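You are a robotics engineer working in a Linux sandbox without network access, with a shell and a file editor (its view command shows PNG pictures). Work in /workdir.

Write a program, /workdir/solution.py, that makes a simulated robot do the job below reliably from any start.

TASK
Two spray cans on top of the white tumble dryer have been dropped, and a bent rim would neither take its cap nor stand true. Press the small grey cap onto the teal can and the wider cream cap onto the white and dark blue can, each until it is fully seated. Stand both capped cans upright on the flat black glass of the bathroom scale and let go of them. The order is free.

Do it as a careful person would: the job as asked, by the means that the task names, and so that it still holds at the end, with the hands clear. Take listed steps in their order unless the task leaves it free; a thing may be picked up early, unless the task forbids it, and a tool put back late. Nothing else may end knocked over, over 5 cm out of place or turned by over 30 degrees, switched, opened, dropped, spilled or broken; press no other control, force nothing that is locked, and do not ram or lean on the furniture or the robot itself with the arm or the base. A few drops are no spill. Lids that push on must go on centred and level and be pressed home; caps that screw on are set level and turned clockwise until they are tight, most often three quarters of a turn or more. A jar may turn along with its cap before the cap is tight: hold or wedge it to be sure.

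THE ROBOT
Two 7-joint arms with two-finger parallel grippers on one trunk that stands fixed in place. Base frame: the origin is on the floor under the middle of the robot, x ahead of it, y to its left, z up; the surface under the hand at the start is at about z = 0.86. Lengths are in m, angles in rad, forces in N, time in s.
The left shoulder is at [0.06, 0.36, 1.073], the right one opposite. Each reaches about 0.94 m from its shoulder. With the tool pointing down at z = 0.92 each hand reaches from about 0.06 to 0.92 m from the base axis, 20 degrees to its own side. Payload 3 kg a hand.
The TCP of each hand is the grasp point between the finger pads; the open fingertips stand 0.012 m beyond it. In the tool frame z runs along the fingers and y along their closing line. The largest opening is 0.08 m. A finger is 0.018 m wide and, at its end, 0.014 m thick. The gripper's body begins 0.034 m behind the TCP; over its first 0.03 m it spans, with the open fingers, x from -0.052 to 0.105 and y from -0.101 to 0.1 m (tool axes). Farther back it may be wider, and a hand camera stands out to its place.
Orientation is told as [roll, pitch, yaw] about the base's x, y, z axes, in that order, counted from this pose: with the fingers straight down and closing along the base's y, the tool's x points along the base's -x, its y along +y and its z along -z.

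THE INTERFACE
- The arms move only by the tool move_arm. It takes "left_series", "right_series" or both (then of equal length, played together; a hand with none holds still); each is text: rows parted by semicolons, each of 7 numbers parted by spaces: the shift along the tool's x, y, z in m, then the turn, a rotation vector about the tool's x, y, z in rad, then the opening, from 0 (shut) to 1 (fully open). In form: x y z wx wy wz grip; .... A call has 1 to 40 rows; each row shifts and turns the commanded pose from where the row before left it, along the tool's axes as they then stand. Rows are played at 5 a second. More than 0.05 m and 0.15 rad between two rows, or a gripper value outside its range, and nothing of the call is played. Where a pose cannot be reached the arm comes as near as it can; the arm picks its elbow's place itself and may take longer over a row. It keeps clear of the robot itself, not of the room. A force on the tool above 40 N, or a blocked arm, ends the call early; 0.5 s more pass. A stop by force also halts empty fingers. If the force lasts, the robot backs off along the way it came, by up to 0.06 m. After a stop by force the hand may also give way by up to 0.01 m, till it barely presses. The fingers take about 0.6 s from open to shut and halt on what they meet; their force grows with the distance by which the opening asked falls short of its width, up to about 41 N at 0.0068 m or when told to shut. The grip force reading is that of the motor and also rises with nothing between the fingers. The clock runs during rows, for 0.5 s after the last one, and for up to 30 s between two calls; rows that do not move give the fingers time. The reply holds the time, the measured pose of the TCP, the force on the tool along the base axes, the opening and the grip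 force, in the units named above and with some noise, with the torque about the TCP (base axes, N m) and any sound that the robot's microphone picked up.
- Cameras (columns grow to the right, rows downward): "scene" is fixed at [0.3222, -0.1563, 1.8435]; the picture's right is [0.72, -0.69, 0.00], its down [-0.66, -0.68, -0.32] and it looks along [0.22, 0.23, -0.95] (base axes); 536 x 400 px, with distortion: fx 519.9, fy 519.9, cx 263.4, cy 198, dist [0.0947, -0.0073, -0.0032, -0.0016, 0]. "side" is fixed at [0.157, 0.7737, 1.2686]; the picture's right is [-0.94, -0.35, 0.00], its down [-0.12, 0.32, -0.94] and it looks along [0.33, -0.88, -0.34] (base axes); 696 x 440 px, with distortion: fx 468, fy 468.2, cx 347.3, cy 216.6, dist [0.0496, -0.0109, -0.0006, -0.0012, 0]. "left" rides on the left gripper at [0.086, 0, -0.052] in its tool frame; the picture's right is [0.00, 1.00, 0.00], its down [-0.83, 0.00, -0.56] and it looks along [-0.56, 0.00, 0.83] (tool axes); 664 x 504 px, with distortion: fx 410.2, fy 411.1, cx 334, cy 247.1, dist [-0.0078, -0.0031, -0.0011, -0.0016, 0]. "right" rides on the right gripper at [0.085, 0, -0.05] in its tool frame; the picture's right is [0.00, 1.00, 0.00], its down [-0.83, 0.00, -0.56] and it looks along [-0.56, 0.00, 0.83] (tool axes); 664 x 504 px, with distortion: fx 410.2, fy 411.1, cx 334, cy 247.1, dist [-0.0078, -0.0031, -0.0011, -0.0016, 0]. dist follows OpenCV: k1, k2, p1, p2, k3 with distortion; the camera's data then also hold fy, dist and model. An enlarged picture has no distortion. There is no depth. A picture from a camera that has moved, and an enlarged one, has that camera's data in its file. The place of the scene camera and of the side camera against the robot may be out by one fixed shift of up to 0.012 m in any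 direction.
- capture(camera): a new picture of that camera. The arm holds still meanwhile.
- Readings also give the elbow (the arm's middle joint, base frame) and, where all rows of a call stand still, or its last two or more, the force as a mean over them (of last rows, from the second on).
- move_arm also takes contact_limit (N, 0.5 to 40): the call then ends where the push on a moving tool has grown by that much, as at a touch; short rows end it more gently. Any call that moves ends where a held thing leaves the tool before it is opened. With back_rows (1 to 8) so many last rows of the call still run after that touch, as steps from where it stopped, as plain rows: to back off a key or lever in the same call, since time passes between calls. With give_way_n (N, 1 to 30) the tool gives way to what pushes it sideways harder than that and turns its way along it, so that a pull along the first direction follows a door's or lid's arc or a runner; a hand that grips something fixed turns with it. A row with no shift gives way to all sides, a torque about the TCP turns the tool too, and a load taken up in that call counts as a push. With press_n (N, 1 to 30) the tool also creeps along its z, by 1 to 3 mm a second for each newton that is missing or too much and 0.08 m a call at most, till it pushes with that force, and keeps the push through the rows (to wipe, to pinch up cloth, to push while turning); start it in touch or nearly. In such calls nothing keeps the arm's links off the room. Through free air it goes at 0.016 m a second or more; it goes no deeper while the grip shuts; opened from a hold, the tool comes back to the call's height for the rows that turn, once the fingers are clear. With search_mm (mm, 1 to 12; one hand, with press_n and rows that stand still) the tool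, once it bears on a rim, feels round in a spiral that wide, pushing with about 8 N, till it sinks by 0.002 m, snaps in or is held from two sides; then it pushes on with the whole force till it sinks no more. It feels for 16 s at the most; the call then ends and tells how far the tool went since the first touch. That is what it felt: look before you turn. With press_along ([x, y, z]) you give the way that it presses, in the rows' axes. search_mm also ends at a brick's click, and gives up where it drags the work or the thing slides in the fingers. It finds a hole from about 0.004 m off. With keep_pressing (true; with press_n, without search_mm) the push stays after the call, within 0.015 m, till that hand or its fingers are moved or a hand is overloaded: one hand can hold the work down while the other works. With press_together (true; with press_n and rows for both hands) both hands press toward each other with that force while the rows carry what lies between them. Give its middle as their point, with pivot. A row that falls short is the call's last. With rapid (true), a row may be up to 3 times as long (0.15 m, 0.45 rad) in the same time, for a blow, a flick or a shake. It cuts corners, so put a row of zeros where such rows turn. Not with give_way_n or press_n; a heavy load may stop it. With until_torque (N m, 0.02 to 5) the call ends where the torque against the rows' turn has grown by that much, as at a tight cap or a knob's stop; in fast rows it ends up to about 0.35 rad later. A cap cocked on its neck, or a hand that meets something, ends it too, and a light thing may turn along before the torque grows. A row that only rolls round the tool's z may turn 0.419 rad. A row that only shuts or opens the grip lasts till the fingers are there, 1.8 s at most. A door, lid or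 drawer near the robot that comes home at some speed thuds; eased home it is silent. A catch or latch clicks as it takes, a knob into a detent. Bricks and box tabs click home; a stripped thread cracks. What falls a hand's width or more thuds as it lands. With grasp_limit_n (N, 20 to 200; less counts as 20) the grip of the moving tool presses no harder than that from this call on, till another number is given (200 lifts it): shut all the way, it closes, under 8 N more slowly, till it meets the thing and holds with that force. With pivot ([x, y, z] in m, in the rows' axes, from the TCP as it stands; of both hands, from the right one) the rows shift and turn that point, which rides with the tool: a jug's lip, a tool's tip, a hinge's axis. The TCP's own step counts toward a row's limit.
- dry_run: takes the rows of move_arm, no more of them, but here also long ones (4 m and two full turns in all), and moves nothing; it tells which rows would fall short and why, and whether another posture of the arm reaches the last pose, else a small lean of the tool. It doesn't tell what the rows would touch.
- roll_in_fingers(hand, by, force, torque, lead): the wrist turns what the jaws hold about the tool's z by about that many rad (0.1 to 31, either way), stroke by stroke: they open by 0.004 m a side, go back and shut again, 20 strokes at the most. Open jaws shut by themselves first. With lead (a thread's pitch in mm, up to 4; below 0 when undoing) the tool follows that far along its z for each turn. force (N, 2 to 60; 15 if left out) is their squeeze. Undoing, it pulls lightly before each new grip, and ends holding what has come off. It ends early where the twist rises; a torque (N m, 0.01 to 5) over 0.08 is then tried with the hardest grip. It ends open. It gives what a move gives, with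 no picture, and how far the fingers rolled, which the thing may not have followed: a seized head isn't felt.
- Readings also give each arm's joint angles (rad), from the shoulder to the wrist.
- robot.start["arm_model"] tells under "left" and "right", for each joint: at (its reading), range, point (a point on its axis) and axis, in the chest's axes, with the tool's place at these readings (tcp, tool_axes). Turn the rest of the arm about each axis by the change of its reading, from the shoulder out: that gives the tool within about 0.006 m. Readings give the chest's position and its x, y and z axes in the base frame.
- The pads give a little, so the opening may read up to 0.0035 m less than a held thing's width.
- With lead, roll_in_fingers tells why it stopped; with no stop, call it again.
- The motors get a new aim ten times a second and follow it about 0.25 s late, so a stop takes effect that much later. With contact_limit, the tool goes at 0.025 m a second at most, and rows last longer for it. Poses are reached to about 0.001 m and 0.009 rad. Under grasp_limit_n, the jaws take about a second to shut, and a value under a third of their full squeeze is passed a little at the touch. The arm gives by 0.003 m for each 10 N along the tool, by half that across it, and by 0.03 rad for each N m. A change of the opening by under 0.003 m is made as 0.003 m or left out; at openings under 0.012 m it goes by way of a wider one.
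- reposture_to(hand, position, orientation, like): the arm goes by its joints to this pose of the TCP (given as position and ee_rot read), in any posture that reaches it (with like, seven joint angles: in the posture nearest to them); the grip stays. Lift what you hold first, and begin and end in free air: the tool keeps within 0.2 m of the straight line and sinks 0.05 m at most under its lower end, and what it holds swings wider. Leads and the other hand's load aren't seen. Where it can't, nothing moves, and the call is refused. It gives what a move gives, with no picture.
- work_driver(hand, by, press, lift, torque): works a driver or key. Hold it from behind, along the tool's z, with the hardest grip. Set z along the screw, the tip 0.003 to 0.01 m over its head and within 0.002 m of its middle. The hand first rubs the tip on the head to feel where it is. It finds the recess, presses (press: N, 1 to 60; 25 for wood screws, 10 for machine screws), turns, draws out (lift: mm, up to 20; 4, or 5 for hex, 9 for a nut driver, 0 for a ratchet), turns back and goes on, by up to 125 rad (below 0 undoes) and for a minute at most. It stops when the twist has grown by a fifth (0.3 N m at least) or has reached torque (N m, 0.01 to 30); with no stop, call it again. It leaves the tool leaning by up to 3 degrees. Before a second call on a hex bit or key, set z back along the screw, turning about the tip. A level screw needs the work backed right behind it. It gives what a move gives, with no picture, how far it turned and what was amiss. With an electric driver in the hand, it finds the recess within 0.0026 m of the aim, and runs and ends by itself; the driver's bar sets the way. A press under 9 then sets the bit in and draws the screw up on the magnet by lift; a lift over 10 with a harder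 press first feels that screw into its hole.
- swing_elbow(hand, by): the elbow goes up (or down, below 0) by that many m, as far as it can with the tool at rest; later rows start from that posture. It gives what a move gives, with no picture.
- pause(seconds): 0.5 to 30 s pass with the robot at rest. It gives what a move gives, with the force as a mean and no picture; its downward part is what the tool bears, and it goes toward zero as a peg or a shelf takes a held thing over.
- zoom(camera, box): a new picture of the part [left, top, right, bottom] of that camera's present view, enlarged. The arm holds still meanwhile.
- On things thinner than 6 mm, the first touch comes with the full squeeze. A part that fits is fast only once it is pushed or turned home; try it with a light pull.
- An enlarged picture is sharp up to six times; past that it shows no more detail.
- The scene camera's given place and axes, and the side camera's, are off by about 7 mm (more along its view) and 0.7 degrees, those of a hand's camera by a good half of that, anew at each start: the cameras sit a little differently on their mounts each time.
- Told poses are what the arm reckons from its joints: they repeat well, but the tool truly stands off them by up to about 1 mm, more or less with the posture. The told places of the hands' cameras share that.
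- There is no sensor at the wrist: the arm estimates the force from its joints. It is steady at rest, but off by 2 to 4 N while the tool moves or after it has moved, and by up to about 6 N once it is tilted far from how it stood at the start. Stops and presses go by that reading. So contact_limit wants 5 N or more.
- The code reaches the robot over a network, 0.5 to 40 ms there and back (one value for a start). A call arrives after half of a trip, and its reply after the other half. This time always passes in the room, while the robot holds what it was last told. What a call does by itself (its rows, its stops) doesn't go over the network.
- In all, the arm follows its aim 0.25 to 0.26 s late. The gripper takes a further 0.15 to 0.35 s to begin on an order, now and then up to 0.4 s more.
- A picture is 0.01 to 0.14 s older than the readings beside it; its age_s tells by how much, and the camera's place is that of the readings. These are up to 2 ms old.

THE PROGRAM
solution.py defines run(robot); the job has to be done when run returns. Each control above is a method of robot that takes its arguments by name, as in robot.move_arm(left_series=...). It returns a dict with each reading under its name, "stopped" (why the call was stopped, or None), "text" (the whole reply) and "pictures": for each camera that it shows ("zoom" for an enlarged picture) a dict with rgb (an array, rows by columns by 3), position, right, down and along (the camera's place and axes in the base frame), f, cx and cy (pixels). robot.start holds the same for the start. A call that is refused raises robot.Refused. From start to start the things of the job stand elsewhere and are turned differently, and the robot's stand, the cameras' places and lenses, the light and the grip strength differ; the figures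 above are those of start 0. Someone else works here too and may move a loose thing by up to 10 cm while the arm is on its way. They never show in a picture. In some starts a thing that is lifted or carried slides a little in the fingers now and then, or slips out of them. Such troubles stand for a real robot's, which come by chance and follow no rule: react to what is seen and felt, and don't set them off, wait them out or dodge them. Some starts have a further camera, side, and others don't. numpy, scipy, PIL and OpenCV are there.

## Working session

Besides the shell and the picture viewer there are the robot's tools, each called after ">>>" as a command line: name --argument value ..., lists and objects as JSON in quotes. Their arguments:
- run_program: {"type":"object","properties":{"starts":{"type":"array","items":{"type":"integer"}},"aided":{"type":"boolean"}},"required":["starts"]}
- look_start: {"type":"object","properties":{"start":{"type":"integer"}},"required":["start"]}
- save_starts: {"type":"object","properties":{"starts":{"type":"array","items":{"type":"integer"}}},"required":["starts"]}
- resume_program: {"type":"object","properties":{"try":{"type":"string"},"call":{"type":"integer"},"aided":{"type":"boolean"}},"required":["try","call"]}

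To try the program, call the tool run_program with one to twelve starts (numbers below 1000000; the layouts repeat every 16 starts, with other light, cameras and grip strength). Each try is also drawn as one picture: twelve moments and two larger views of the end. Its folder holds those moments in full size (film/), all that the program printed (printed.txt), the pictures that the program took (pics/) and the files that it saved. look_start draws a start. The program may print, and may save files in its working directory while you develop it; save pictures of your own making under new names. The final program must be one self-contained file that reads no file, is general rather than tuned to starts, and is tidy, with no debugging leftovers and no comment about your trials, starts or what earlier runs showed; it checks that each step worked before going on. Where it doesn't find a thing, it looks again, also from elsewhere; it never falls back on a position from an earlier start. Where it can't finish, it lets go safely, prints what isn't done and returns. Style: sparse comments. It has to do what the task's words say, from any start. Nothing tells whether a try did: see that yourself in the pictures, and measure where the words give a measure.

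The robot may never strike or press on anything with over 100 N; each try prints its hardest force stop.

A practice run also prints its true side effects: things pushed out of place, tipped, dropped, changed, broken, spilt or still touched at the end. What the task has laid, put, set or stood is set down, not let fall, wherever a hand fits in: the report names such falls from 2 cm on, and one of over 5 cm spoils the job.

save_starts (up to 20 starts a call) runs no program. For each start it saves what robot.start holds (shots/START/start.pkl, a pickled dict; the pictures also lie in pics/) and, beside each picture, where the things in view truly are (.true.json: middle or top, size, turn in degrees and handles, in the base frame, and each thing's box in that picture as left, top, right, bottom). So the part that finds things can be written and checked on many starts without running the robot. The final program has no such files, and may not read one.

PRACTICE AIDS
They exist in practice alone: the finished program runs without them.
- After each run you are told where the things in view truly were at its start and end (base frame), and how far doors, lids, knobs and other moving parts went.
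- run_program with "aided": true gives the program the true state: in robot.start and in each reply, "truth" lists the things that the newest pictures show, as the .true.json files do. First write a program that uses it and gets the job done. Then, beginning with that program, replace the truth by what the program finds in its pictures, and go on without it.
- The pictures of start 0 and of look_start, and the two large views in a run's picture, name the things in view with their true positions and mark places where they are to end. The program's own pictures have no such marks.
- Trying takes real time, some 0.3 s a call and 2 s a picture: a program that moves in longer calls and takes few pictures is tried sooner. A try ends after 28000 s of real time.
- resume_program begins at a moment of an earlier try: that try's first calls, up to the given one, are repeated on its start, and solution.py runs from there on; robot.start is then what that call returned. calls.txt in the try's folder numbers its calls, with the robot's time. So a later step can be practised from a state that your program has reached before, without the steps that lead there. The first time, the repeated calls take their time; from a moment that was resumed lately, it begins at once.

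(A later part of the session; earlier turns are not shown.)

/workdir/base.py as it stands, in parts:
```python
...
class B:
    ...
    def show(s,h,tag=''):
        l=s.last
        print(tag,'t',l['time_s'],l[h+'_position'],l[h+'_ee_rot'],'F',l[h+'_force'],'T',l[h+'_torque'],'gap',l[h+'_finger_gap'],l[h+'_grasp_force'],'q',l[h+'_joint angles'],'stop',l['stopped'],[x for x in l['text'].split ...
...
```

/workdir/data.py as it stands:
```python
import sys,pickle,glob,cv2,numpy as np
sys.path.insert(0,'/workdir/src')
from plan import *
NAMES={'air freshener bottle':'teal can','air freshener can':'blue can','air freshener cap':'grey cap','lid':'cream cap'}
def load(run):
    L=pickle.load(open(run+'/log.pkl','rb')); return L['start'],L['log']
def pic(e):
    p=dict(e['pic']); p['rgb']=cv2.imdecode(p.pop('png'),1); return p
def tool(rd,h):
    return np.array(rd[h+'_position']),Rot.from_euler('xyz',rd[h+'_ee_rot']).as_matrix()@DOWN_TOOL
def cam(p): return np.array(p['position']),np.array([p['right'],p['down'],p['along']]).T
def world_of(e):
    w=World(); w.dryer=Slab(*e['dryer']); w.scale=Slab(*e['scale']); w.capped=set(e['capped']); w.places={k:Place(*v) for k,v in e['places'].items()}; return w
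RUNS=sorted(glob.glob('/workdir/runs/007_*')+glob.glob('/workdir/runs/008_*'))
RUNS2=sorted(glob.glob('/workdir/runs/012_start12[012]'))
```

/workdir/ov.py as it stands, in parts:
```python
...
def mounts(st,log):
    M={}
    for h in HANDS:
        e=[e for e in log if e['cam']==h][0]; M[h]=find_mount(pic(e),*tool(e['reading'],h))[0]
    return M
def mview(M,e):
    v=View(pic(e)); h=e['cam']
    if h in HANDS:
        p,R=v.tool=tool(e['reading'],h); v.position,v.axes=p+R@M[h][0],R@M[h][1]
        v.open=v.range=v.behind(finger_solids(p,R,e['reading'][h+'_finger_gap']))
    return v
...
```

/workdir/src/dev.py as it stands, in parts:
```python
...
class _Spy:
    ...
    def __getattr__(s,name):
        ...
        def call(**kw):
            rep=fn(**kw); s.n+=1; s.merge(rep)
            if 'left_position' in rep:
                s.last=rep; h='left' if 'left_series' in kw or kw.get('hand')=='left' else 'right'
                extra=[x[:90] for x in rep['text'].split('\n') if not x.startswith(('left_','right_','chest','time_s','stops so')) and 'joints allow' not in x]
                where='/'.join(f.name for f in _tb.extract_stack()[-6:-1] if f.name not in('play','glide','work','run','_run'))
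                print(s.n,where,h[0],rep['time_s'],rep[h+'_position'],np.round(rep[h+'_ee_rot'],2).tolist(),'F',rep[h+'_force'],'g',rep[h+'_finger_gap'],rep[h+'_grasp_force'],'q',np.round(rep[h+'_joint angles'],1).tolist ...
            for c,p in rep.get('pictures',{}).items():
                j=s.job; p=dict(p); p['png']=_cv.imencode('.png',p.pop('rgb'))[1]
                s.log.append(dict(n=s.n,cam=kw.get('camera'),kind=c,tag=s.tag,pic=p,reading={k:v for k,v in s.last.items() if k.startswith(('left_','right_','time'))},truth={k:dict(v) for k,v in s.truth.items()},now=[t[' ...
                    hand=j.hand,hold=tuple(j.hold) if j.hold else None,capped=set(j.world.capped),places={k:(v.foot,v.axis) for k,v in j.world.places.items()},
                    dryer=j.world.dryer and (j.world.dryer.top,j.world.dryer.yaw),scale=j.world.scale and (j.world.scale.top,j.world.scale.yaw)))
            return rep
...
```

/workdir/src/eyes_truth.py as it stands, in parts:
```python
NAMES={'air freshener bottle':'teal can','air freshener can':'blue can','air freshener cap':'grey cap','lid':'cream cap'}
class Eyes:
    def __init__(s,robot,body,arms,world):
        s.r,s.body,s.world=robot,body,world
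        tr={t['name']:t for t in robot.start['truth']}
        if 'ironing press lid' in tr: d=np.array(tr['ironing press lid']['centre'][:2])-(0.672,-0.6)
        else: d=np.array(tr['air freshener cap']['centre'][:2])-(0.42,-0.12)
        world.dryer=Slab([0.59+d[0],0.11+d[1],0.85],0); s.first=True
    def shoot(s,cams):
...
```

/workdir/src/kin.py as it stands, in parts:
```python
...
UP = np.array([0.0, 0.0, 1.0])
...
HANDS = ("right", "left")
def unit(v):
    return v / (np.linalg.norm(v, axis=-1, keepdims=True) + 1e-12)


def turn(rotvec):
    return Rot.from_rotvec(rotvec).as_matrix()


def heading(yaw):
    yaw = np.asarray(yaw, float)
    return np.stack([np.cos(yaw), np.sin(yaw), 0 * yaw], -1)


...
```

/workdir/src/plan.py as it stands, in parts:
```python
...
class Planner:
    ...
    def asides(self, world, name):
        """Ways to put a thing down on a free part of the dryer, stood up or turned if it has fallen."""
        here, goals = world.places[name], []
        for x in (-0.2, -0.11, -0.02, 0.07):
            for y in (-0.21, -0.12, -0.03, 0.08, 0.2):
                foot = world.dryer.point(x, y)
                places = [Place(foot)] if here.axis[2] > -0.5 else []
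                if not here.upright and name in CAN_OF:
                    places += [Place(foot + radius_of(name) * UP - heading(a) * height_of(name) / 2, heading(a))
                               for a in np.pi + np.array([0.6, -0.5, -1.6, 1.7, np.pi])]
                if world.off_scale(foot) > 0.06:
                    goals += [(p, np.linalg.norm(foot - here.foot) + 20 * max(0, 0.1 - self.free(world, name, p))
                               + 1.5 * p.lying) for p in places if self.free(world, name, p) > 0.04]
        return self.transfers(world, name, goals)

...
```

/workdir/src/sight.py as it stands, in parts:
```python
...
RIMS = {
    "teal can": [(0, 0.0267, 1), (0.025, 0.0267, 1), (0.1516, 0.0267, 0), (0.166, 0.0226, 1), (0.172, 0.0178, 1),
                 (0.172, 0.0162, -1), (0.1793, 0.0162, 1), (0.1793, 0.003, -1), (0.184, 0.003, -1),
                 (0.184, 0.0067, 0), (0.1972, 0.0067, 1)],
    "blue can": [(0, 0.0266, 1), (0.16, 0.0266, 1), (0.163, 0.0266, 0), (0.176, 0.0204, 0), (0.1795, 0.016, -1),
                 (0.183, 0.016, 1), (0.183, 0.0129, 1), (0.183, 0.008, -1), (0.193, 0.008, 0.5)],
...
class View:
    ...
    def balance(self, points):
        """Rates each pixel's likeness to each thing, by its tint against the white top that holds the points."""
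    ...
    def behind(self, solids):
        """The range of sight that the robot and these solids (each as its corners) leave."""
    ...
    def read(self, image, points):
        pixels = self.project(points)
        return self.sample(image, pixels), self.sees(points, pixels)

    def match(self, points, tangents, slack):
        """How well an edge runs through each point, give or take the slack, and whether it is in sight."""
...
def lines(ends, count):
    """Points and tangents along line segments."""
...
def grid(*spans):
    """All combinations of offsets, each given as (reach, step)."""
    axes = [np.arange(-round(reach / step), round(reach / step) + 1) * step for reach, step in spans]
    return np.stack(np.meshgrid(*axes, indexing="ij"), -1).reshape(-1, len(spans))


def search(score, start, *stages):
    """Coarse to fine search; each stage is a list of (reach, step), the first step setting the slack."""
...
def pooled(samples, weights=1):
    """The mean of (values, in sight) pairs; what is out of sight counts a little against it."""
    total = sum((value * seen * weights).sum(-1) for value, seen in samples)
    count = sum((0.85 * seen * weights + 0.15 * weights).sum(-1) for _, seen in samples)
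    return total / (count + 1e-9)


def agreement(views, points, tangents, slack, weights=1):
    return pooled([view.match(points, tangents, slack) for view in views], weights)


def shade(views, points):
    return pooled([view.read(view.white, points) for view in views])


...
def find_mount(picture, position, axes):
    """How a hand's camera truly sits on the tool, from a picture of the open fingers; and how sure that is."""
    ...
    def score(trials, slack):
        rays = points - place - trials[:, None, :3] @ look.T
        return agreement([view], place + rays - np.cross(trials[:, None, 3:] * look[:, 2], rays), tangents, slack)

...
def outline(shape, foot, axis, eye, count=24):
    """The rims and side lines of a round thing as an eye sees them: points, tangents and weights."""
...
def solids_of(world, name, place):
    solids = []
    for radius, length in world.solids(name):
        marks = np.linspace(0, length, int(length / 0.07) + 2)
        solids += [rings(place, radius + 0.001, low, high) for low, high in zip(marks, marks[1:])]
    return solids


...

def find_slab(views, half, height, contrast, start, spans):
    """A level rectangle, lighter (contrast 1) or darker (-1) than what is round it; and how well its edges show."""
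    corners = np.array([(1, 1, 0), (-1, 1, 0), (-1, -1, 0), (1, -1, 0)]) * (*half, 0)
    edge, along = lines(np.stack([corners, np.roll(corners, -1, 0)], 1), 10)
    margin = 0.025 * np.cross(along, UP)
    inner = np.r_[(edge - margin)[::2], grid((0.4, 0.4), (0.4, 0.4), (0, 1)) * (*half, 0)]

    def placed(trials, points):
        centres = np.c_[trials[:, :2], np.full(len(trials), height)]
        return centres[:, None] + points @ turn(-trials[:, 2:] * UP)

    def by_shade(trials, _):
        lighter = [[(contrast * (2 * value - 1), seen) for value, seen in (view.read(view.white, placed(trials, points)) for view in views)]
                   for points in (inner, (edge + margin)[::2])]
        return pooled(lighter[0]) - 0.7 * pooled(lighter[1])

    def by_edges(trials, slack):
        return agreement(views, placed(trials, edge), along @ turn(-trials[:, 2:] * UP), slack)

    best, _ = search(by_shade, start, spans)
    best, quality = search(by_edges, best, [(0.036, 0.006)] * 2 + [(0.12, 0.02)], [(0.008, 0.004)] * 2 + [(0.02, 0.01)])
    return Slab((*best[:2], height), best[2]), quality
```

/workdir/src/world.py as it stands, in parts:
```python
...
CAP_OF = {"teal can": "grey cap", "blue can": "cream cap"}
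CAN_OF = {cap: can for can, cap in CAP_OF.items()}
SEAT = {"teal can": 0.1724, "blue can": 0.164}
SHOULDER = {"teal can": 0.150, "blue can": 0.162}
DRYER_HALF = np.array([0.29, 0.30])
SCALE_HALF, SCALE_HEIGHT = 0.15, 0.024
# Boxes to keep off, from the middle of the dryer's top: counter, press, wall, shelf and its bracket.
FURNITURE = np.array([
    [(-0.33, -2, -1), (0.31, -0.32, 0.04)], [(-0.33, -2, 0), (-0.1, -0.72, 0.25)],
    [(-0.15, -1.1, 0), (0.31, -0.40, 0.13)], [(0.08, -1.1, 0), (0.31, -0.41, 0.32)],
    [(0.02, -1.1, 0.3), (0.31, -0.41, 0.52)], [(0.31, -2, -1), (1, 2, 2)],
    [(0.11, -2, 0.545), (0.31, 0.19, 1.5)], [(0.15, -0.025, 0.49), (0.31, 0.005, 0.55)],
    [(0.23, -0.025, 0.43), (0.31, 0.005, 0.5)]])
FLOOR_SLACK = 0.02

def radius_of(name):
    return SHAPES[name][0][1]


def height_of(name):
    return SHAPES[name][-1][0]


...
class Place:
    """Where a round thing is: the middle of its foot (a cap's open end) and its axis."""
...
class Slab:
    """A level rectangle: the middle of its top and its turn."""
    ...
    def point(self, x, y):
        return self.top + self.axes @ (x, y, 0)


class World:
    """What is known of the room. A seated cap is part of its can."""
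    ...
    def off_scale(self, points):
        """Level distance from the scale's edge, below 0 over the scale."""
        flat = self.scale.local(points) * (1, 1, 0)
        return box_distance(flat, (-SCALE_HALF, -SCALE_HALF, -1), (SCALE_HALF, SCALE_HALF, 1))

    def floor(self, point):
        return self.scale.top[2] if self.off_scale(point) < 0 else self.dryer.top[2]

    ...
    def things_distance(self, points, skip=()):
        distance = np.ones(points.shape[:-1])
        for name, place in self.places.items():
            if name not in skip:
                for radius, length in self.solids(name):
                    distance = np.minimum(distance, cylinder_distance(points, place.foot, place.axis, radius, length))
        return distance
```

View /workdir/m.png

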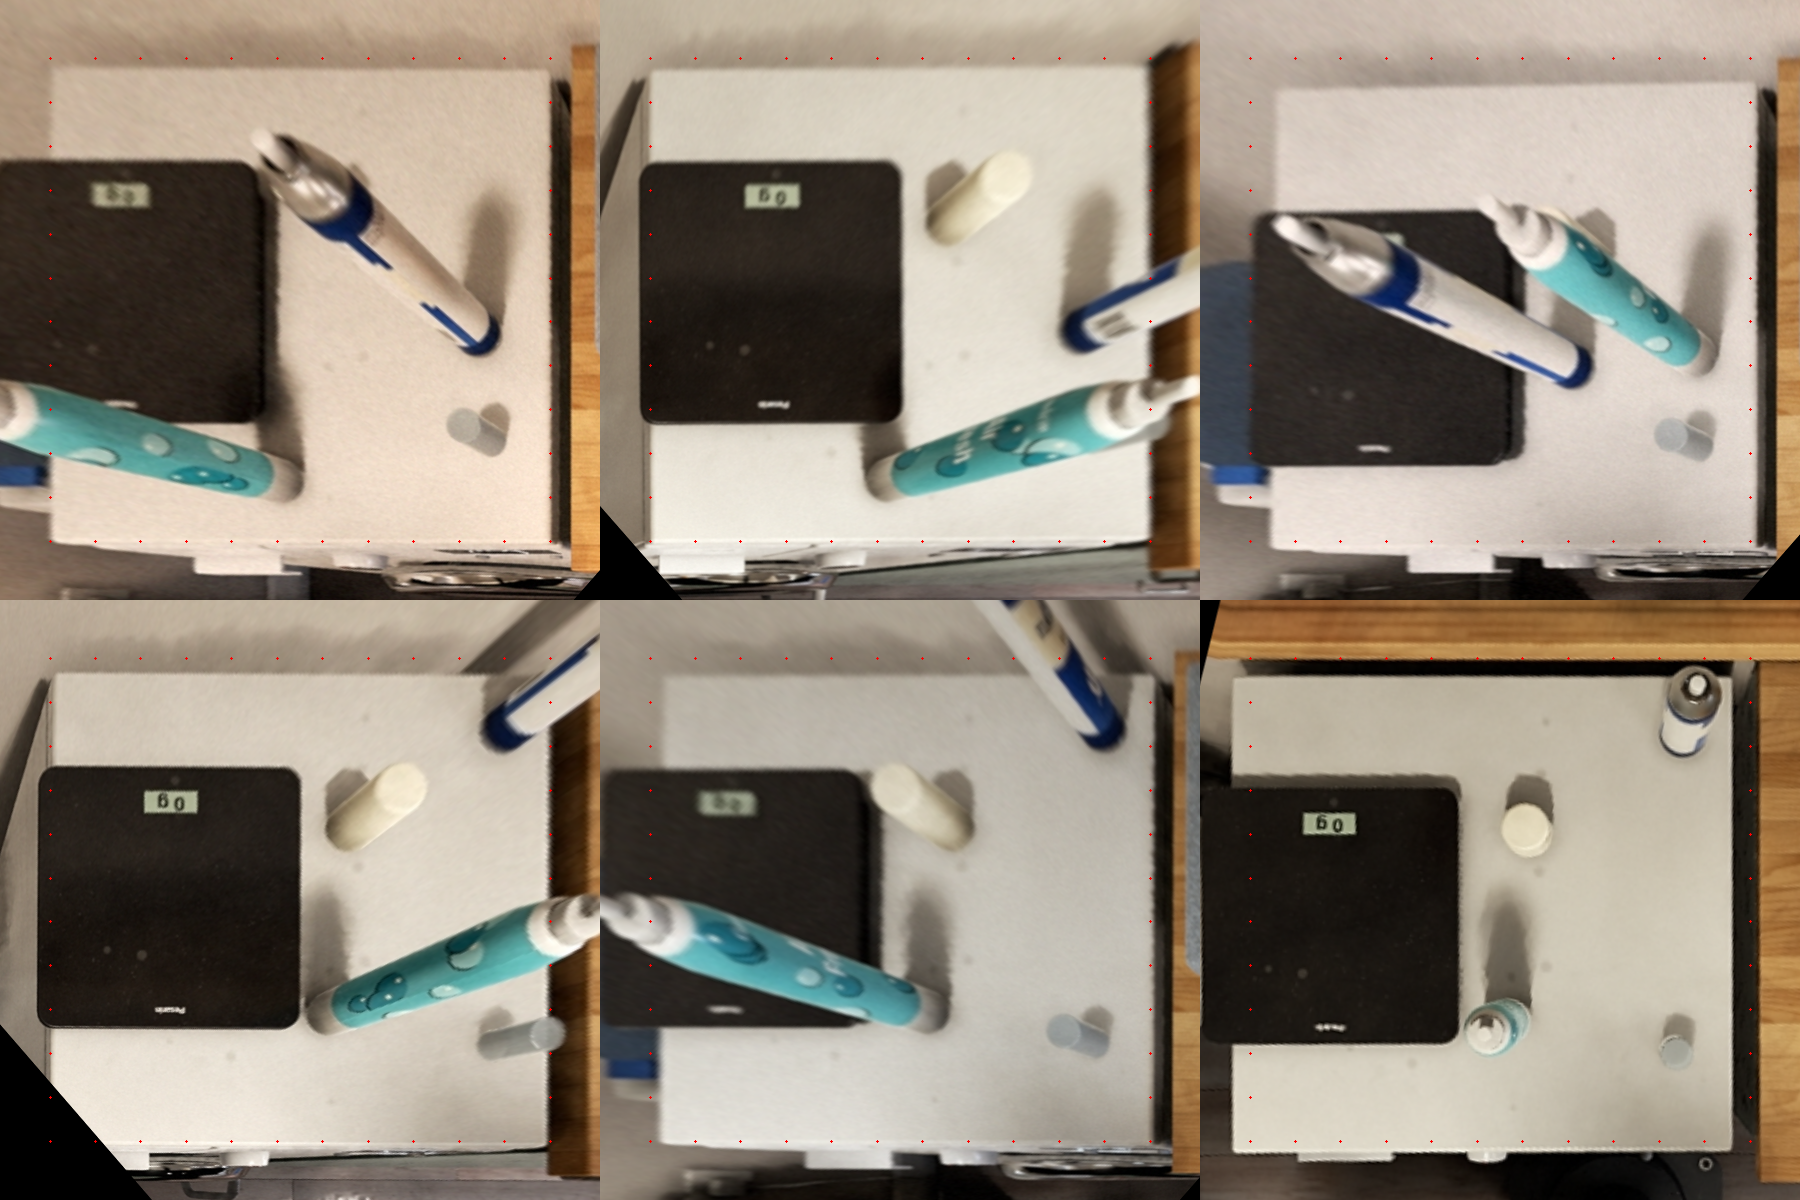

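```bash
cd /workdir && cat >> src/sight.py <<'E'


def refine(score, start, spread, slacks):
    """Searches many linked quantities at once, by drawing trials round the best ones so far."""
    random = np.random.default_rng(0)
    best, root = np.array(start, float), np.diag(spread)
    for slack in slacks:
        steps = random.normal(size=(300, len(best))) @ root
        steps = steps[np.argsort(-score(best + steps, slack))[:30]]
        best += steps.mean(0)
        root = np.linalg.cholesky(0.8 * steps.T @ steps / 30 + 0.2 * root.T @ root).T
    return best, score(best[None], slacks[-1])[0]
E
cat > cal2.py <<'E'
from ov2 import *
np.set_printoptions(precision=1,suppress=True,linewidth=200)
out=[]
for r in RUNS[::2]+RUNS2:
    st,log=load(r); M=mounts(st,log); w=world_of(log[4]); w.places={k:Place(*v) for k,v in log[4]['places'].items()}
    if r in RUNS2:
        w.places={n:Place([*log[1]['truth'][k]['centre'][:2],.85]) for k,n in NAMES.items()}
    for e in log[1:3]:
        v=mview(M,e); piv=v.tool[0]
        P=[outline(RIMS[n],w.places[n].foot,UP,v.position) for n in CAP_OF]
        pts,tan,wt=[np.concatenate(a) for a in zip(*P)]; wt=wt/wt.sum()
        c=np.array([(1,1,0),(-1,1,0),(-1,-1,0),(1,-1,0)]); ed,al=lines(np.stack([c,np.roll(c,-1,0)],1)*.15,10); outw=np.cross(al,UP)
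        ed=ed@w.scale.axes.T+w.scale.top; near=((v.position-ed)*outw).sum(1)>0
        pts=np.r_[pts,ed[~near]]; tan=np.r_[tan,al[~near]]; wt=np.r_[wt,np.ones((~near).sum())/30]
        def sc(t,sl):
            rv=t@v.axes[:,:2].T; ray=pts-piv
            return agreement([v],pts-np.cross(rv[:,None],ray),tan,sl,wt)
        b,q=search(sc,[0,0],[(.03,.003)]*2,[(.003,.0006)]*2)
        R=turn(b@v.axes[:,:2].T); v.position,v.axes=piv+R@(v.position-piv),R@v.axes
        o=[]
        v.range=v.behind([s for n,pl in w.places.items() for s in solids_of(w,n,pl)])
        for k in range(4):
            s=slice(10*k,10*k+10)
            if near[s][0]:
                d,q2=search(lambda t,sl:agreement([v],ed[s]+t[:,:,None]*UP,al[s],sl),[-.01],[(.015,.001)]); o.append('near%d %.0f (%.2f)'%(k,d[0]*1000,q2))
        v.range=v.behind([s for n,pl in w.places.items() for s in solids_of(w,n,pl)]+[np.array([w.scale.point(x,y) for x in(-.15,.15) for y in(-.15,.15)])+.0])
        e2,al=lines(np.stack([c,np.roll(c,-1,0)],1)*(.29,.3,0),20); outw=np.cross(al,UP); e2=e2+w.dryer.top; D=[]
        for k in range(4):
            s=slice(20*k,20*k+20); d,q2=search(lambda t,sl:agreement([v],e2[s]+t[:,:,None]*outw[s],al[s],sl),[0],[(.025,.001)]); D.append('%s %3.0f (%.2f)'%('LFRB'[k],d[0]*1000,q2))
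        print(r[-3:],e['cam'][0],np.degrees(b).round(2).tolist(),'%.2f'%q,*D,*o)
E
OMP_NUM_THREADS=1 python3 cal2.py
```

```text
100 r [0.31, 0.1] 0.47 L  -1 (0.55) F  21 (0.27) R  25 (0.78) B -15 (0.75) near1 -1 (0.77) near2 -21 (0.59)
100 l [0.14, -0.14] 0.52 L  -1 (0.57) F  -5 (0.27) R  -3 (0.79) B -15 (0.79) near0 -1 (0.45) near1 -2 (0.74)
102 r [-0.24, 0.14] 0.50 L  -2 (0.54) F   9 (0.25) R  25 (0.78) B -14 (0.79) near1 -1 (0.76) near2 -22 (0.59)
102 l [-0.38, -0.17] 0.42 L  -1 (0.56) F   8 (0.29) R   0 (0.76) B -12 (0.72) near0 0 (0.22) near1 -1 (0.67)
t96 r [-0.07, -0.52] 0.51 L  -3 (0.48) F  10 (0.29) R  25 (0.75) B -12 (0.76) near1 -3 (0.80) near2 -22 (0.61)
t96 l [-0.17, 0.17] 0.46 L  -1 (0.56) F   0 (0.23) R  -1 (0.72) B -12 (0.71) near0 -1 (0.17) near1 2 (0.69)
t98 r [0.41, 0.07] 0.44 L  -3 (0.50) F   9 (0.30) R  25 (0.81) B -15 (0.71) near1 -1 (0.79) near2 -22 (0.61)
t98 l [-0.03, 0.07] 0.41 L  -1 (0.56) F   9 (0.28) R   0 (0.72) B -12 (0.71) near0 -25 (0.20) near1 0 (0.66)
104 r [-0.17, -0.1] 0.50 L  -4 (0.52) F   2 (0.26) R  25 (0.81) B -14 (0.86) near1 -2 (0.63) near2 -22 (0.55)
104 l [-0.03, 0.24] 0.49 L  11 (0.56) F   1 (0.30) R  -1 (0.79) B -13 (0.79) near0 -1 (0.81) near1 -1 (0.61)
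106 r [0.07, 0.21] 0.46 L  -3 (0.64) F  10 (0.31) R  25 (0.74) B -13 (0.79) near1 -1 (0.68) near2 -21 (0.67)
106 l [-0.48, 0.24] 0.46 L  16 (0.54) F   8 (0.32) R  -1 (0.76) B -13 (0.76) near0 1 (0.79) near1 1 (0.61)
108 r [-0.28, 0.0] 0.55 L  -3 (0.80) F   9 (0.31) R  25 (0.82) B -14 (0.85) near1 -3 (0.68) near2 -23 (0.66)
108 l [-0.03, 0.41] 0.49 L  -1 (0.53) F   8 (0.28) R   0 (0.75) B -11 (0.77) near0 -25 (0.59) near1 0 (0.72)
110 r [-0.17, 0.1] 0.46 L   1 (0.54) F -16 (0.34) R  24 (0.71) B -13 (0.69) near1 5 (0.72) near2 -20 (0.54)
110 l [-0.41, -0.03] 0.50 L  -1 (0.55) F -15 (0.39) R  -3 (0.81) B -14 (0.83) near0 0 (0.38) near1 0 (0.75)
120 r [0.03, 0.03] 0.46 L  -1 (0.46) F   9 (0.25) R  25 (0.76) B -14 (0.78) near1 0 (0.60) near2 -21 (0.50)
120 l [-0.03, -0.14] 0.44 L  11 (0.48) F   8 (0.31) R   1 (0.77) B -13 (0.75) near0 -1 (0.79) near1 -1 (0.61)
121 r [-0.89, -0.14] 0.43 L  -3 (0.60) F  10 (0.31) R  25 (0.76) B -12 (0.78) near1 3 (0.75) near2 -21 (0.55)
121 l [-0.45, 0.0] 0.43 L  -1 (0.59) F   1 (0.25) R  -1 (0.80) B -13 (0.81) near0 0 (0.19) near1 -1 (0.73)
122 r [-0.31, 0.03] 0.45 L  -3 (0.64) F  10 (0.24) R  24 (0.72) B -14 (0.77) near1 2 (0.62) near2 -21 (0.65)
122 l [-0.1, 0.34] 0.50 L  17 (0.55) F   9 (0.25) R  -4 (0.81) B -13 (0.80) near0 -3 (0.87) near1 -1 (0.72)
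```

```bash
cd /workdir && python3 - <<'E'
s=open('src/world.py').read()
s=s.replace('DRYER_HALF = np.array([0.29, 0.30])\nSCALE_HALF, SCALE_HEIGHT = 0.15, 0.024','DRYER_HALF, DRYER_HEIGHT = np.array([0.288, 0.299]), 0.85\nSCALE_HALF, SCALE_HEIGHT = 0.15, 0.024')
old=s[s.index('FURNITURE = '):s.index('FLOOR_SLACK = ')]
s=s.replace(old,'''FURNITURE = np.array([
    [(-0.32, -2, -1), (0.32, -0.32, 0.04)], [(-0.32, -2, 0), (-0.09, -0.72, 0.25)],
    [(-0.14, -1.1, 0), (0.32, -0.40, 0.13)], [(0.09, -1.1, 0), (0.32, -0.41, 0.32)],
    [(0.03, -1.1, 0.3), (0.32, -0.41, 0.52)], [(0.32, -2, -1), (1, 2, 2)],
    [(0.12, -2, 0.545), (0.32, 0.19, 1.5)], [(0.16, -0.025, 0.49), (0.32, 0.005, 0.55)],
    [(0.24, -0.025, 0.43), (0.32, 0.005, 0.5)]])
''')
open('src/world.py','w').write(s)
s=open('src/eyes_truth.py').read(); s=s.replace('0.59+d[0]','0.58+d[0]'); open('src/eyes_truth.py','w').write(s)
s=open('src/plan.py').read(); s=s.replace('for x in (-0.2, -0.11, -0.02, 0.07):','for x in (-0.19, -0.1, -0.01, 0.08):'); open('src/plan.py','w').write(s)
s=open('data.py').read()
s=s.replace("w.dryer=Slab(*e['dryer']);","w.dryer=Slab(e['dryer'][0]-(0 if e.get('v') else np.array([.01,0,0])),e['dryer'][1]);"); open('data.py','w').write(s)
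s=open('src/dev.py').read(); s=s.replace("dict(n=s.n,","dict(v=1,n=s.n,"); open('src/dev.py','w').write(s)
s=open('src/sight.py').read()
old=s[s.index('def find_slab('):s.index('def refine(')]
s=s.replace(old,'''def rectangle(half):
    """Points and tangents along the edge of a level rectangle about the origin."""
    corners = np.array([(1, 1, 0), (-1, 1, 0), (-1, -1, 0), (1, -1, 0)]) * (*np.broadcast_to(half, 2), 0)
    return lines(np.stack([corners, np.roll(corners, -1, 0)], 1), 12)


def laid(trials, height, points, tangents):
    """The points and tangents, turned and shifted by each trial's (x, y, yaw)."""
    axes = turn(-trials[:, 2:] * UP)
    return np.c_[trials[:, :2], np.full(len(trials), height)][:, None] + points @ axes, tangents @ axes


def find_slab(views, half, height, dark, start, spans):
    """A level rectangle that is dark on white, or else white; and how well its edges show."""
    edge, along = rectangle(half)
    inner = np.r_[edge[1::3] * 0.85, edge[1::6] * 0.4]

    def score(trials, slack):
        inside, outside = [shade(views, laid(trials, height, points, along[:1])[0]) for points in (inner, edge[1::3] * 1.17)]
        fit = agreement(views, *laid(trials, height, edge[::2], along[::2]), slack)
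        return fit + (outside - inside if dark else inside)

    best, _ = search(score, start, spans)
    best, quality = search(lambda trials, slack: agreement(views, *laid(trials, height, edge, along), slack),
                           best, [(0.024, 0.006)] * 2 + [(0.12, 0.02)])
    return Slab((*best[:2], height), best[2]), quality


def square_up(views, pivots, world):
    """Fits the dryer, the scale and each camera's turn about its pivot to all views at once."""
    slabs, edges = (world.dryer, world.scale), (rectangle(DRYER_HALF), rectangle(SCALE_HALF))

    def score(trials, slack):
        parts = [laid(trials[:, 3 * k:3 * k + 3], slabs[k].top[2], *edges[k]) for k in (0, 1)]
        points, tangents = [np.concatenate(part, 1) for part in zip(*parts)]
        total = -20 * (trials[:, 6:] ** 2).sum(1)
        for k, (view, pivot) in enumerate(zip(views, pivots)):
            twist = trials[:, 6 + 2 * k:8 + 2 * k] @ view.axes[:, :2].T
            facing = (np.cross(tangents, UP) * (view.position - points)).sum(-1)
            total += agreement([view], points - np.cross(twist[:, None], points - pivot), tangents, slack, facing < 0.15)
        return total

    start = np.r_[world.dryer.top[:2], world.dryer.yaw, world.scale.top[:2], world.scale.yaw, np.zeros(2 * len(views))]
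    best, _ = refine(score, start, [0.006, 0.006, 0.01] * 2 + [0.005] * 2 * len(views), np.geomspace(0.01, 0.002, 16))
    world.dryer, world.scale = [Slab((*best[3 * k:3 * k + 2], slabs[k].top[2]), best[3 * k + 2]) for k in (0, 1)]
    return [turn(view.axes[:, :2] @ twist) for view, twist in zip(views, best[6:].reshape(-1, 2))]


''')
open('src/sight.py','w').write(s)
E
cat > ev2.py <<'E'
from ov2 import *
import time
np.set_printoptions(precision=1,suppress=True,linewidth=200)
for r in RUNS+RUNS2:
    st,log=load(r); M=mounts(st,log); w=world_of(log[4]); u=World()
    V=[mview(M,e) for e in log[1:3]]; t=time.process_time()
    u.scale,q=find_slab(V,.15,.874,True,(.6,.1,0),[(.32,.02),(.5,.02),(.78,.13)]); sc=u.scale
    for v in V: v.range=v.behind([np.array([sc.point(x,y) for x in(-.16,.16) for y in(-.16,.16)])+.05*UP*0])
    u.dryer,q2=find_slab(V,DRYER_HALF,.85,False,(.6,.1,0),[(.24,.02),(.3,.02),(.3,.06)]); d=u.dryer
    o='%s %s %.1f q %.2f | %s %.1f q %.2f'%(r[-3:],(sc.top-w.scale.top)[:2]*1000,np.degrees(sc.yaw-w.scale.yaw),q,(d.top-w.dryer.top)[:2]*1000,np.degrees(d.yaw),q2)
    for v in V: v.range=v.open
    T=square_up(V,[v.tool[0] for v in V],u)
    print(o,'=>',(u.scale.top-w.scale.top)[:2]*1000,(u.dryer.top-w.dryer.top)[:2]*1000,[np.degrees(Rot.from_matrix(a).as_rotvec()@v.axes[:,:2]).round(2).tolist() for a,v in zip(T,V)],'%.1fs'%(time.process_time()-t))
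E
OMP_NUM_THREADS=1 python3 ev2.py
```

```text
100 [3. 0.] 0.0 q 0.56 | [0. 2.] 0.0 q 0.51 => [-4.9  0.8] [-8.2  0.2] [[0.38, 0.36], [0.19, -0.39]] 1.1s
101 [-2.  6.] 0.0 q 0.49 | [-2.  2.] 0.0 q 0.41 => [-1.7  1.5] [-1.9  1.4] [[0.12, 0.21], [-0.22, -0.02]] 1.0s
102 [-1.  6.] 0.0 q 0.45 | [-4.  2.] 0.0 q 0.39 => [2.4 0.3] [ 2.6 -3.4] [[-0.35, -0.04], [-0.49, -0.01]] 1.1s
103 [-2.  8.] 0.0 q 0.50 | [-4.  0.] 0.0 q 0.51 => [-2.8  0.5] [-2.8 -0.7] [[0.2, 0.12], [0.1, 0.31]] 1.1s
t96 [-4.  0.] 0.0 q 0.53 | [-6.  2.] 0.0 q 0.53 => [-2.2  1.3] [-3.2 -1.1] [[-0.1, -0.33], [-0.13, -0.05]] 1.1s
t97 [1. 0.] 0.0 q 0.53 | [6. 2.] 0.0 q 0.54 => [ 7.2 -0.8] [11.4 -1.9] [[0.03, -0.52], [-0.22, 0.1]] 1.1s
t98 [ 1. 12.] 0.0 q 0.46 | [-2.  2.] 0.0 q 0.50 => [-1.7  2.6] [-1.3  1.7] [[0.33, 0.19], [0.04, 0.06]] 1.2s
t99 [ 9. 12.] 0.0 q 0.41 | [ 4. -4.] 0.0 q 0.34 => [-26.   -2.9] [-9.8 -6. ] [[0.91, 1.31], [0.97, -1.31]] 1.2s
104 [-2. -2.] 0.0 q 0.55 | [-4. -4.] 0.0 q 0.52 => [-2.5  0.8] [-1.7 -0.9] [[-0.2, -0.01], [-0.05, 0.13]] 1.1s
105 [-2.  0.] 0.0 q 0.51 | [0. 2.] 0.0 q 0.53 => [-1.3  4.7] [-3.5  7.7] [[-0.25, 0.15], [0.24, -0.0]] 1.0s
106 [-0.  4.] 0.0 q 0.50 | [-6.  0.] 0.0 q 0.38 => [-2.6 -1.7] [-3.  -0.5] [[0.09, 0.37], [-0.47, 0.01]] 1.1s
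107 [-7. 10.] 0.0 q 0.48 | [-4.  0.] 0.0 q 0.45 => [-22.9   2.9] [-4.4  3. ] [[0.37, 0.78], [0.22, -0.65]] 1.3s
108 [-4. -4.] 0.0 q 0.55 | [-6. -4.] 0.0 q 0.58 => [-1.3  1.6] [-1.1  0.9] [[-0.33, 0.09], [0.02, 0.35]] 1.2s
109 [-4.  0.] 0.0 q 0.49 | [-6.  2.] 0.0 q 0.57 => [18.9  9.1] [23.9 10.7] [[-0.47, -1.05], [-0.4, 1.48]] 1.1s
110 [-4.  2.] 0.0 q 0.47 | [-4.  0.] 0.0 q 0.44 => [-0.2 -0.4] [-1.9 -1.2] [[-0.16, 0.14], [-0.48, -0.17]] 1.0s
111 [-4. -2.] 0.0 q 0.52 | [-6.  0.] 0.0 q 0.46 => [-3.1  1.2] [-3.7  0.7] [[0.04, -0.01], [-0.0, 0.03]] 1.2s
120 [-2.  4.] 0.0 q 0.52 | [-2.  2.] 0.0 q 0.49 => [ 3.4 -0.1] [ 4.2 -3.3] [[-0.03, -0.31], [-0.18, 0.07]] 1.0s
121 [-8.  6.] 0.0 q 0.33 | [ -6. -34.] 0.0 q 0.39 => [-1.8 -3. ] [-3.  -7.5] [[-0.79, -0.01], [-0.55, -0.36]] 1.1s
122 [-6. -2.] 0.0 q 0.51 | [-6. -2.] 0.0 q 0.48 => [-4.2 -0.6] [-5.1  1.2] [[-0.26, 0.36], [-0.04, 0.02]] 1.1s
```

```bash
cd /workdir && sed -i 's/total = -20 \* (trials\[:, 6:\] \*\* 2).sum(1)/total = -(trials[:, 6:] ** 2 * np.tile((150, 600), len(views))).sum(1)/; s/np.geomspace(0.01, 0.002, 16)/np.geomspace(0.01, 0.002, 24)/' src/sight.py && OMP_NUM_THREADS=1 python3 ev2.py | cut -d'=' -f2
```

```text
> [-0.9  1. ] [-4.5 -0.5] [[0.3, 0.1], [0.11, -0.12]] 1.2s
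> [ 0.  -0.1] [-0.7 -0.5] [[0.09, 0.05], [-0.3, 0.03]] 0.9s
> [0.5 1.3] [ 0.8 -1.4] [[-0.31, 0.05], [-0.42, -0.07]] 1.1s
> [-3.5 -1.7] [-3.5 -1.8] [[0.25, 0.09], [0.04, 0.14]] 1.1s
> [-2.8  3.1] [-4.4  3.9] [[-0.12, -0.22], [-0.02, -0.02]] 1.3s
> [-1.8  1.8] [-4.5 -0.1] [[0.19, 0.06], [0.12, -0.25]] 1.1s
> [-0.6  1.2] [-0.6  0.8] [[0.34, 0.1], [-0.02, 0.05]] 1.2s
> [ 2.3 -3.4] [ 3.8 -5.9] [[0.38, 0.04], [0.3, -0.03]] 1.2s
> [-3.5  0. ] [-2.3 -1.8] [[-0.16, 0.01], [-0.06, 0.03]] 1.3s
> [-0.3  3.9] [-2.8  6.6] [[-0.23, 0.05], [0.16, 0.0]] 1.2s
> [-1.4 -2. ] [-1.9 -1.1] [[0.08, 0.25], [-0.53, 0.04]] 1.2s
> [-3.4  0.3] [ 1.9 -1.3] [[0.1, -0.11], [-0.35, -0.05]] 1.2s
> [-2.7 -1.2] [-1.9 -1.4] [[-0.24, 0.07], [-0.02, 0.17]] 1.2s
> [-5.7  2.4] [-8.1  2.5] [[0.06, 0.02], [0.03, -0.1]] 1.3s
> [0.6 1.3] [-0.9  0.9] [[-0.21, 0.12], [-0.44, -0.04]] 1.3s
> [-2.4  0.9] [-3.7  1.1] [[0.02, -0.02], [-0.03, 0.0]] 1.3s
> [-0.4  2. ] [-0.2  0.4] [[0.02, -0.02], [-0.01, -0.05]] 1.4s
> [-1.1  1.1] [-2.5  1.2] [[-0.87, 0.02], [-0.4, -0.08]] 1.4s
> [-2.8 -1.1] [-3.6  0.3] [[-0.27, 0.17], [-0.11, 0.05]] 1.3s
```

```bash
cd /workdir && python3 - <<'E'
s=open('src/world.py').read()
s=s.replace("return self.scale.top[2] if self.off_scale(point) < 0 else self.dryer.top[2]","return np.where(self.off_scale(point) < 0, self.scale.top[2], self.dryer.top[2])")
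open('src/world.py','w').write(s)
s=open('src/sight.py').read()
s+='''

def shape_of(world, name):
    if name not in world.capped:
        return RIMS[name]
    return [rim for rim in RIMS[name] if rim[0] < SEAT[name]] + [(SEAT[name] + h, r, w) for h, r, w in RIMS[CAP_OF[name]]]


def resting(world, name, trials, stance):
    """Feet and axes of a thing that stands (1), lies (0) or is upside down (-1) at each (x, y, heading)."""
    axis = stance * UP + (stance == 0) * heading(trials[:, 2])
    middle = trials * (1, 1, 0)
    middle[:, 2] = world.floor(middle) + (world.height(name) / 2 if stance else radius_of(name))
    return middle - axis * world.height(name) / 2, axis


def edge_fit(views, shape, feet, axes, slack, count=24):
    """How well the outline shows at each place, in the views taken together."""
    total = whole = 1e-9
    for view in views:
        points, tangents, weights = outline(shape, feet, axes, view.position, count)
        fit, seen = view.match(points, tangents, slack)
        total, whole = total + (fit * seen * weights).sum(-1), whole + ((0.85 * seen + 0.15) * weights).sum(-1)
    return total / whole


def tint_fit(views, world, name, feet, axes):
    """How far the side that faces each view has the thing's colour."""
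    heights = {"teal can": (0.04, 0.075, 0.11, 0.14), "blue can": (0.005, 0.005, 0.08, 0.14, 0.152)}.get(
        name, np.array([0.25, 0.55, 0.85]) * height_of(name))
    height, angle = [a.reshape(-1, 1) for a in np.meshgrid(heights, (-0.6, 0, 0.6))]
    samples = []
    for view in views:
        side = unit(np.cross(axes, view.position - feet))[:, None]
        points = feet[:, None] + height * axes[:, None] + 0.8 * radius_of(name) * (
            np.sin(angle) * side + np.cos(angle) * np.cross(side, axes[:, None]))
        value, seen = view.read(view.likeness[name], points)
        if name == "grey cap":
            value = np.where(world.off_scale(feet)[:, None] < 0, view.read(view.likeness["grey on black"], points)[0], value)
        samples.append((value, seen))
    return pooled(samples)


def hunt(views, world, name, stance):
    """The likeliest place of a thing on the whole dryer, as (x, y, heading), with its edge and tint fits."""
    step = 0.006 if stance else 0.012
    trials = grid((DRYER_HALF[0], step), (DRYER_HALF[1], step), (0, 1)) @ world.dryer.axes.T + world.dryer.top * (1, 1, 0)
    trials = np.concatenate([trials + turned * UP for turned in np.arange(1 if stance else 24) * np.pi / 12])
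    places = resting(world, name, trials, stance)
    tint = tint_fit(views, world, name, *places) * (world.things_distance(places[0] + 0.02 * places[1], (name,)) > 0.01)
    likely = np.argsort(-tint)[:2500 if name in CAN_OF else 500]
    shape = shape_of(world, name)
    score = edge_fit(views, shape, places[0][likely], places[1][likely], 0.6 * step, 12) + 0.25 * tint[likely]
    best, fit = search(lambda trials, slack: edge_fit(views, shape, *resting(world, name, trials, stance), slack),
                       trials[likely[np.argmax(score)]], [(step, 0.003)] * 2 + [(0.2 * (not stance), 0.1)])
    return best, fit, tint_fit(views, world, name, *resting(world, name, best[None], stance))[0]
'''
open('src/sight.py','w').write(s)
E
cat >> ov.py <<'E'
def calibrated(st,log):
    M=mounts(st,log); u=World(); E=[[e for e in log if e['cam']==h][0] for h in HANDS]; V=[mview(M,e) for e in E]
    u.scale,q=find_slab(V,.15,.874,True,(.6,.1,0),[(.32,.02),(.5,.02),(.78,.13)])
    for v in V: v.range=v.behind([np.array([u.scale.point(x,y) for x in(-.16,.16) for y in(-.16,.16)])])
    u.dryer,q2=find_slab(V,DRYER_HALF,.85,False,(.6,.1,0),[(.24,.02),(.3,.02),(.3,.06)])
    for v in V: v.range=v.open
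    for h,e,v,T in zip(HANDS,E,V,square_up(V,[v.tool[0] for v in V],u)):
        p=pic(e); p['right'],p['down'],p['along']=(T@v.axes).T; p['position']=v.tool[0]+T@(v.position-v.tool[0]); M[h]=find_mount(p,*v.tool)[0]
    return M,u
import os
def cached(r):
    st,log=load(r); f=r+'/cal.pkl'
    if not os.path.exists(f): pickle.dump(calibrated(st,log),open(f,'wb'))
    return (st,log,*pickle.load(open(f,'rb')))
def top_points(u):
    g=grid((.27,.012),(.28,.012),(0,1))@u.dryer.axes.T+u.dryer.top; return g[u.off_scale(g)>.02]
E
cat > ev3.py <<'E'
from ov2 import *
import time
np.set_printoptions(precision=0,suppress=True,linewidth=200)
INV={v:k for k,v in NAMES.items()}
for r in RUNS+RUNS2:
    st,log,M,u=cached(r); V=[mview(M,e) for e in log[1:3]]; t=time.process_time(); o=[]
    for v in V: v.balance(top_points(u))
    for n in ('teal can','blue can','cream cap','grey cap'):
        for v in V: v.range=v.behind([s for m,pl in u.places.items() for s in solids_of(u,m,pl)])
        b,q,c=hunt(V,u,n,1); tr=[e for e in log if INV[n] in e['truth']][0]['truth'][INV[n]]['centre']
        _,ql,cl=hunt(V,u,n,0) if n in CAN_OF else (0,0,0)
        u.places[n]=Place(resting(u,n,b[None],1)[0][0])
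        for v in V: v.range=v.behind([s for m,pl in u.places.items() for s in solids_of(u,m,pl)])
        _,q2,c2=hunt(V,u,n,1)
        o.append('%s %2.0f %.2f %.2f (%.2f %.2f)%s |'%(n[0],np.linalg.norm(b[:2]-tr[:2])*1000,q,c,q2,c2,' L%.2f'%ql if ql else ''))
    print(r[-3:],*o,'%.1fs'%(time.process_time()-t),flush=True)
E
OMP_NUM_THREADS=1 python3 ev3.py
```

```text
100 t  2 0.28 0.87 (0.25 0.86) | b  2 0.33 0.64 (0.29 0.61) | c  0 0.30 0.76 (0.27 0.87) L0.20 | g  3 0.39 1.00 (0.33 1.00) L0.23 | 2.3s
101 t  2 0.30 0.96 (0.27 0.92) | b  2 0.25 0.38 (0.22 0.36) | c  3 0.34 0.99 (0.31 0.99) L0.25 | g  2 0.37 0.93 (0.35 0.93) L0.25 | 2.1s
102 t  3 0.26 0.90 (0.23 0.90) | b  2 0.23 0.41 (0.21 0.43) | c  2 0.33 0.95 (0.27 0.95) L0.14 | g  2 0.38 0.87 (0.33 0.87) L0.25 | 2.2s
103 t  4 0.25 0.86 (0.24 0.82) | b  3 0.23 0.59 (0.20 0.55) | c  5 0.31 0.99 (0.31 0.99) L0.18 | g  3 0.36 0.99 (0.32 0.99) L0.22 | 1.9s
t96 t  2 0.30 0.95 (0.27 0.92) | b  3 0.26 0.48 (0.22 0.43) | c  3 0.30 1.00 (0.27 1.00) L0.15 | g  3 0.36 0.99 (0.32 0.99) L0.25 | 2.0s
t97 t  3 0.29 0.93 (0.27 0.90) | b  2 0.29 0.48 (0.25 0.47) | c  1 0.33 0.94 (0.34 0.94) L0.18 | g  2 0.36 1.00 (0.31 1.00) L0.20 | 2.0s
t98 t  1 0.23 0.88 (0.20 0.86) | b  2 0.24 0.46 (0.21 0.45) | c  3 0.33 0.92 (0.32 0.84) L0.20 | g  0 0.37 0.90 (0.32 0.90) L0.25 | 2.0s
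t99 t  6 0.23 0.97 (0.22 0.89) | b  3 0.21 0.36 (0.17 0.42) | c  5 0.32 0.99 (0.28 0.99) L0.17 | g  2 0.32 0.90 (0.28 0.90) L0.21 | 1.6s
104 t  2 0.30 0.89 (0.27 0.81) | b  1 0.24 0.51 (0.22 0.52) | c  4 0.33 0.86 (0.32 0.87) L0.25 | g  1 0.38 0.87 (0.36 0.87) L0.35 | 2.0s
105 t  4 0.26 0.92 (0.27 0.92) | b  2 0.30 0.60 (0.27 0.56) | c  1 0.22 0.60 (0.20 0.60) L0.24 | g  0 0.37 1.00 (0.32 0.99) L0.24 | 2.0s
106 t  3 0.29 0.94 (0.26 0.89) | b  4 0.25 0.39 (0.22 0.40) | c  3 0.31 0.79 (0.30 0.79) L0.14 | g  2 0.34 0.52 (0.33 0.54) L0.23 | 1.6s
107 t  1 0.26 0.89 (0.23 0.88) | b  4 0.20 0.27 (0.17 0.25) | c  2 0.32 1.00 (0.29 1.00) L0.22 | g  1 0.34 0.96 (0.34 0.96) L0.23 | 2.3s
108 t  1 0.28 0.92 (0.25 0.90) | b  2 0.28 0.49 (0.25 0.52) | c  4 0.28 0.92 (0.31 0.92) L0.16 | g  2 0.32 0.95 (0.28 0.96) L0.20 | 1.6s
109 t  3 0.32 0.92 (0.29 0.88) | b  4 0.30 0.69 (0.27 0.66) | c  5 0.38 0.97 (0.36 0.97) L0.23 | g  4 0.37 0.87 (0.33 0.87) L0.38 | 2.1s
110 t  2 0.29 0.88 (0.27 0.85) | b  2 0.27 0.57 (0.23 0.53) | c  2 0.36 0.87 (0.38 0.87) L0.16 | g  2 0.27 0.87 (0.22 0.87) L0.21 | 2.0s
111 t  2 0.27 0.90 (0.25 0.83) | b  2 0.21 0.46 (0.19 0.47) | c  4 0.34 1.00 (0.31 1.00) L0.24 | g  1 0.36 0.95 (0.31 0.95) L0.24 | 2.0s
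120 t  3 0.30 0.88 (0.26 0.81) | b  1 0.26 0.54 (0.23 0.51) | c  2 0.33 0.85 (0.31 0.86) L0.19 | g  4 0.32 0.85 (0.32 0.85) L0.32 | 2.0s
121 t  1 0.25 0.89 (0.23 0.84) | b  2 0.27 0.52 (0.24 0.49) | c  2 0.19 0.74 (0.18 0.68) L0.21 | g  1 0.36 0.99 (0.31 0.98) L0.23 | 1.6s
122 t  3 0.29 0.97 (0.29 0.90) | b  5 0.26 0.36 (0.23 0.38) | c  2 0.37 0.98 (0.34 0.98) L0.18 | g  1 0.36 0.99 (0.35 0.98) L0.23 | 1.5s
```

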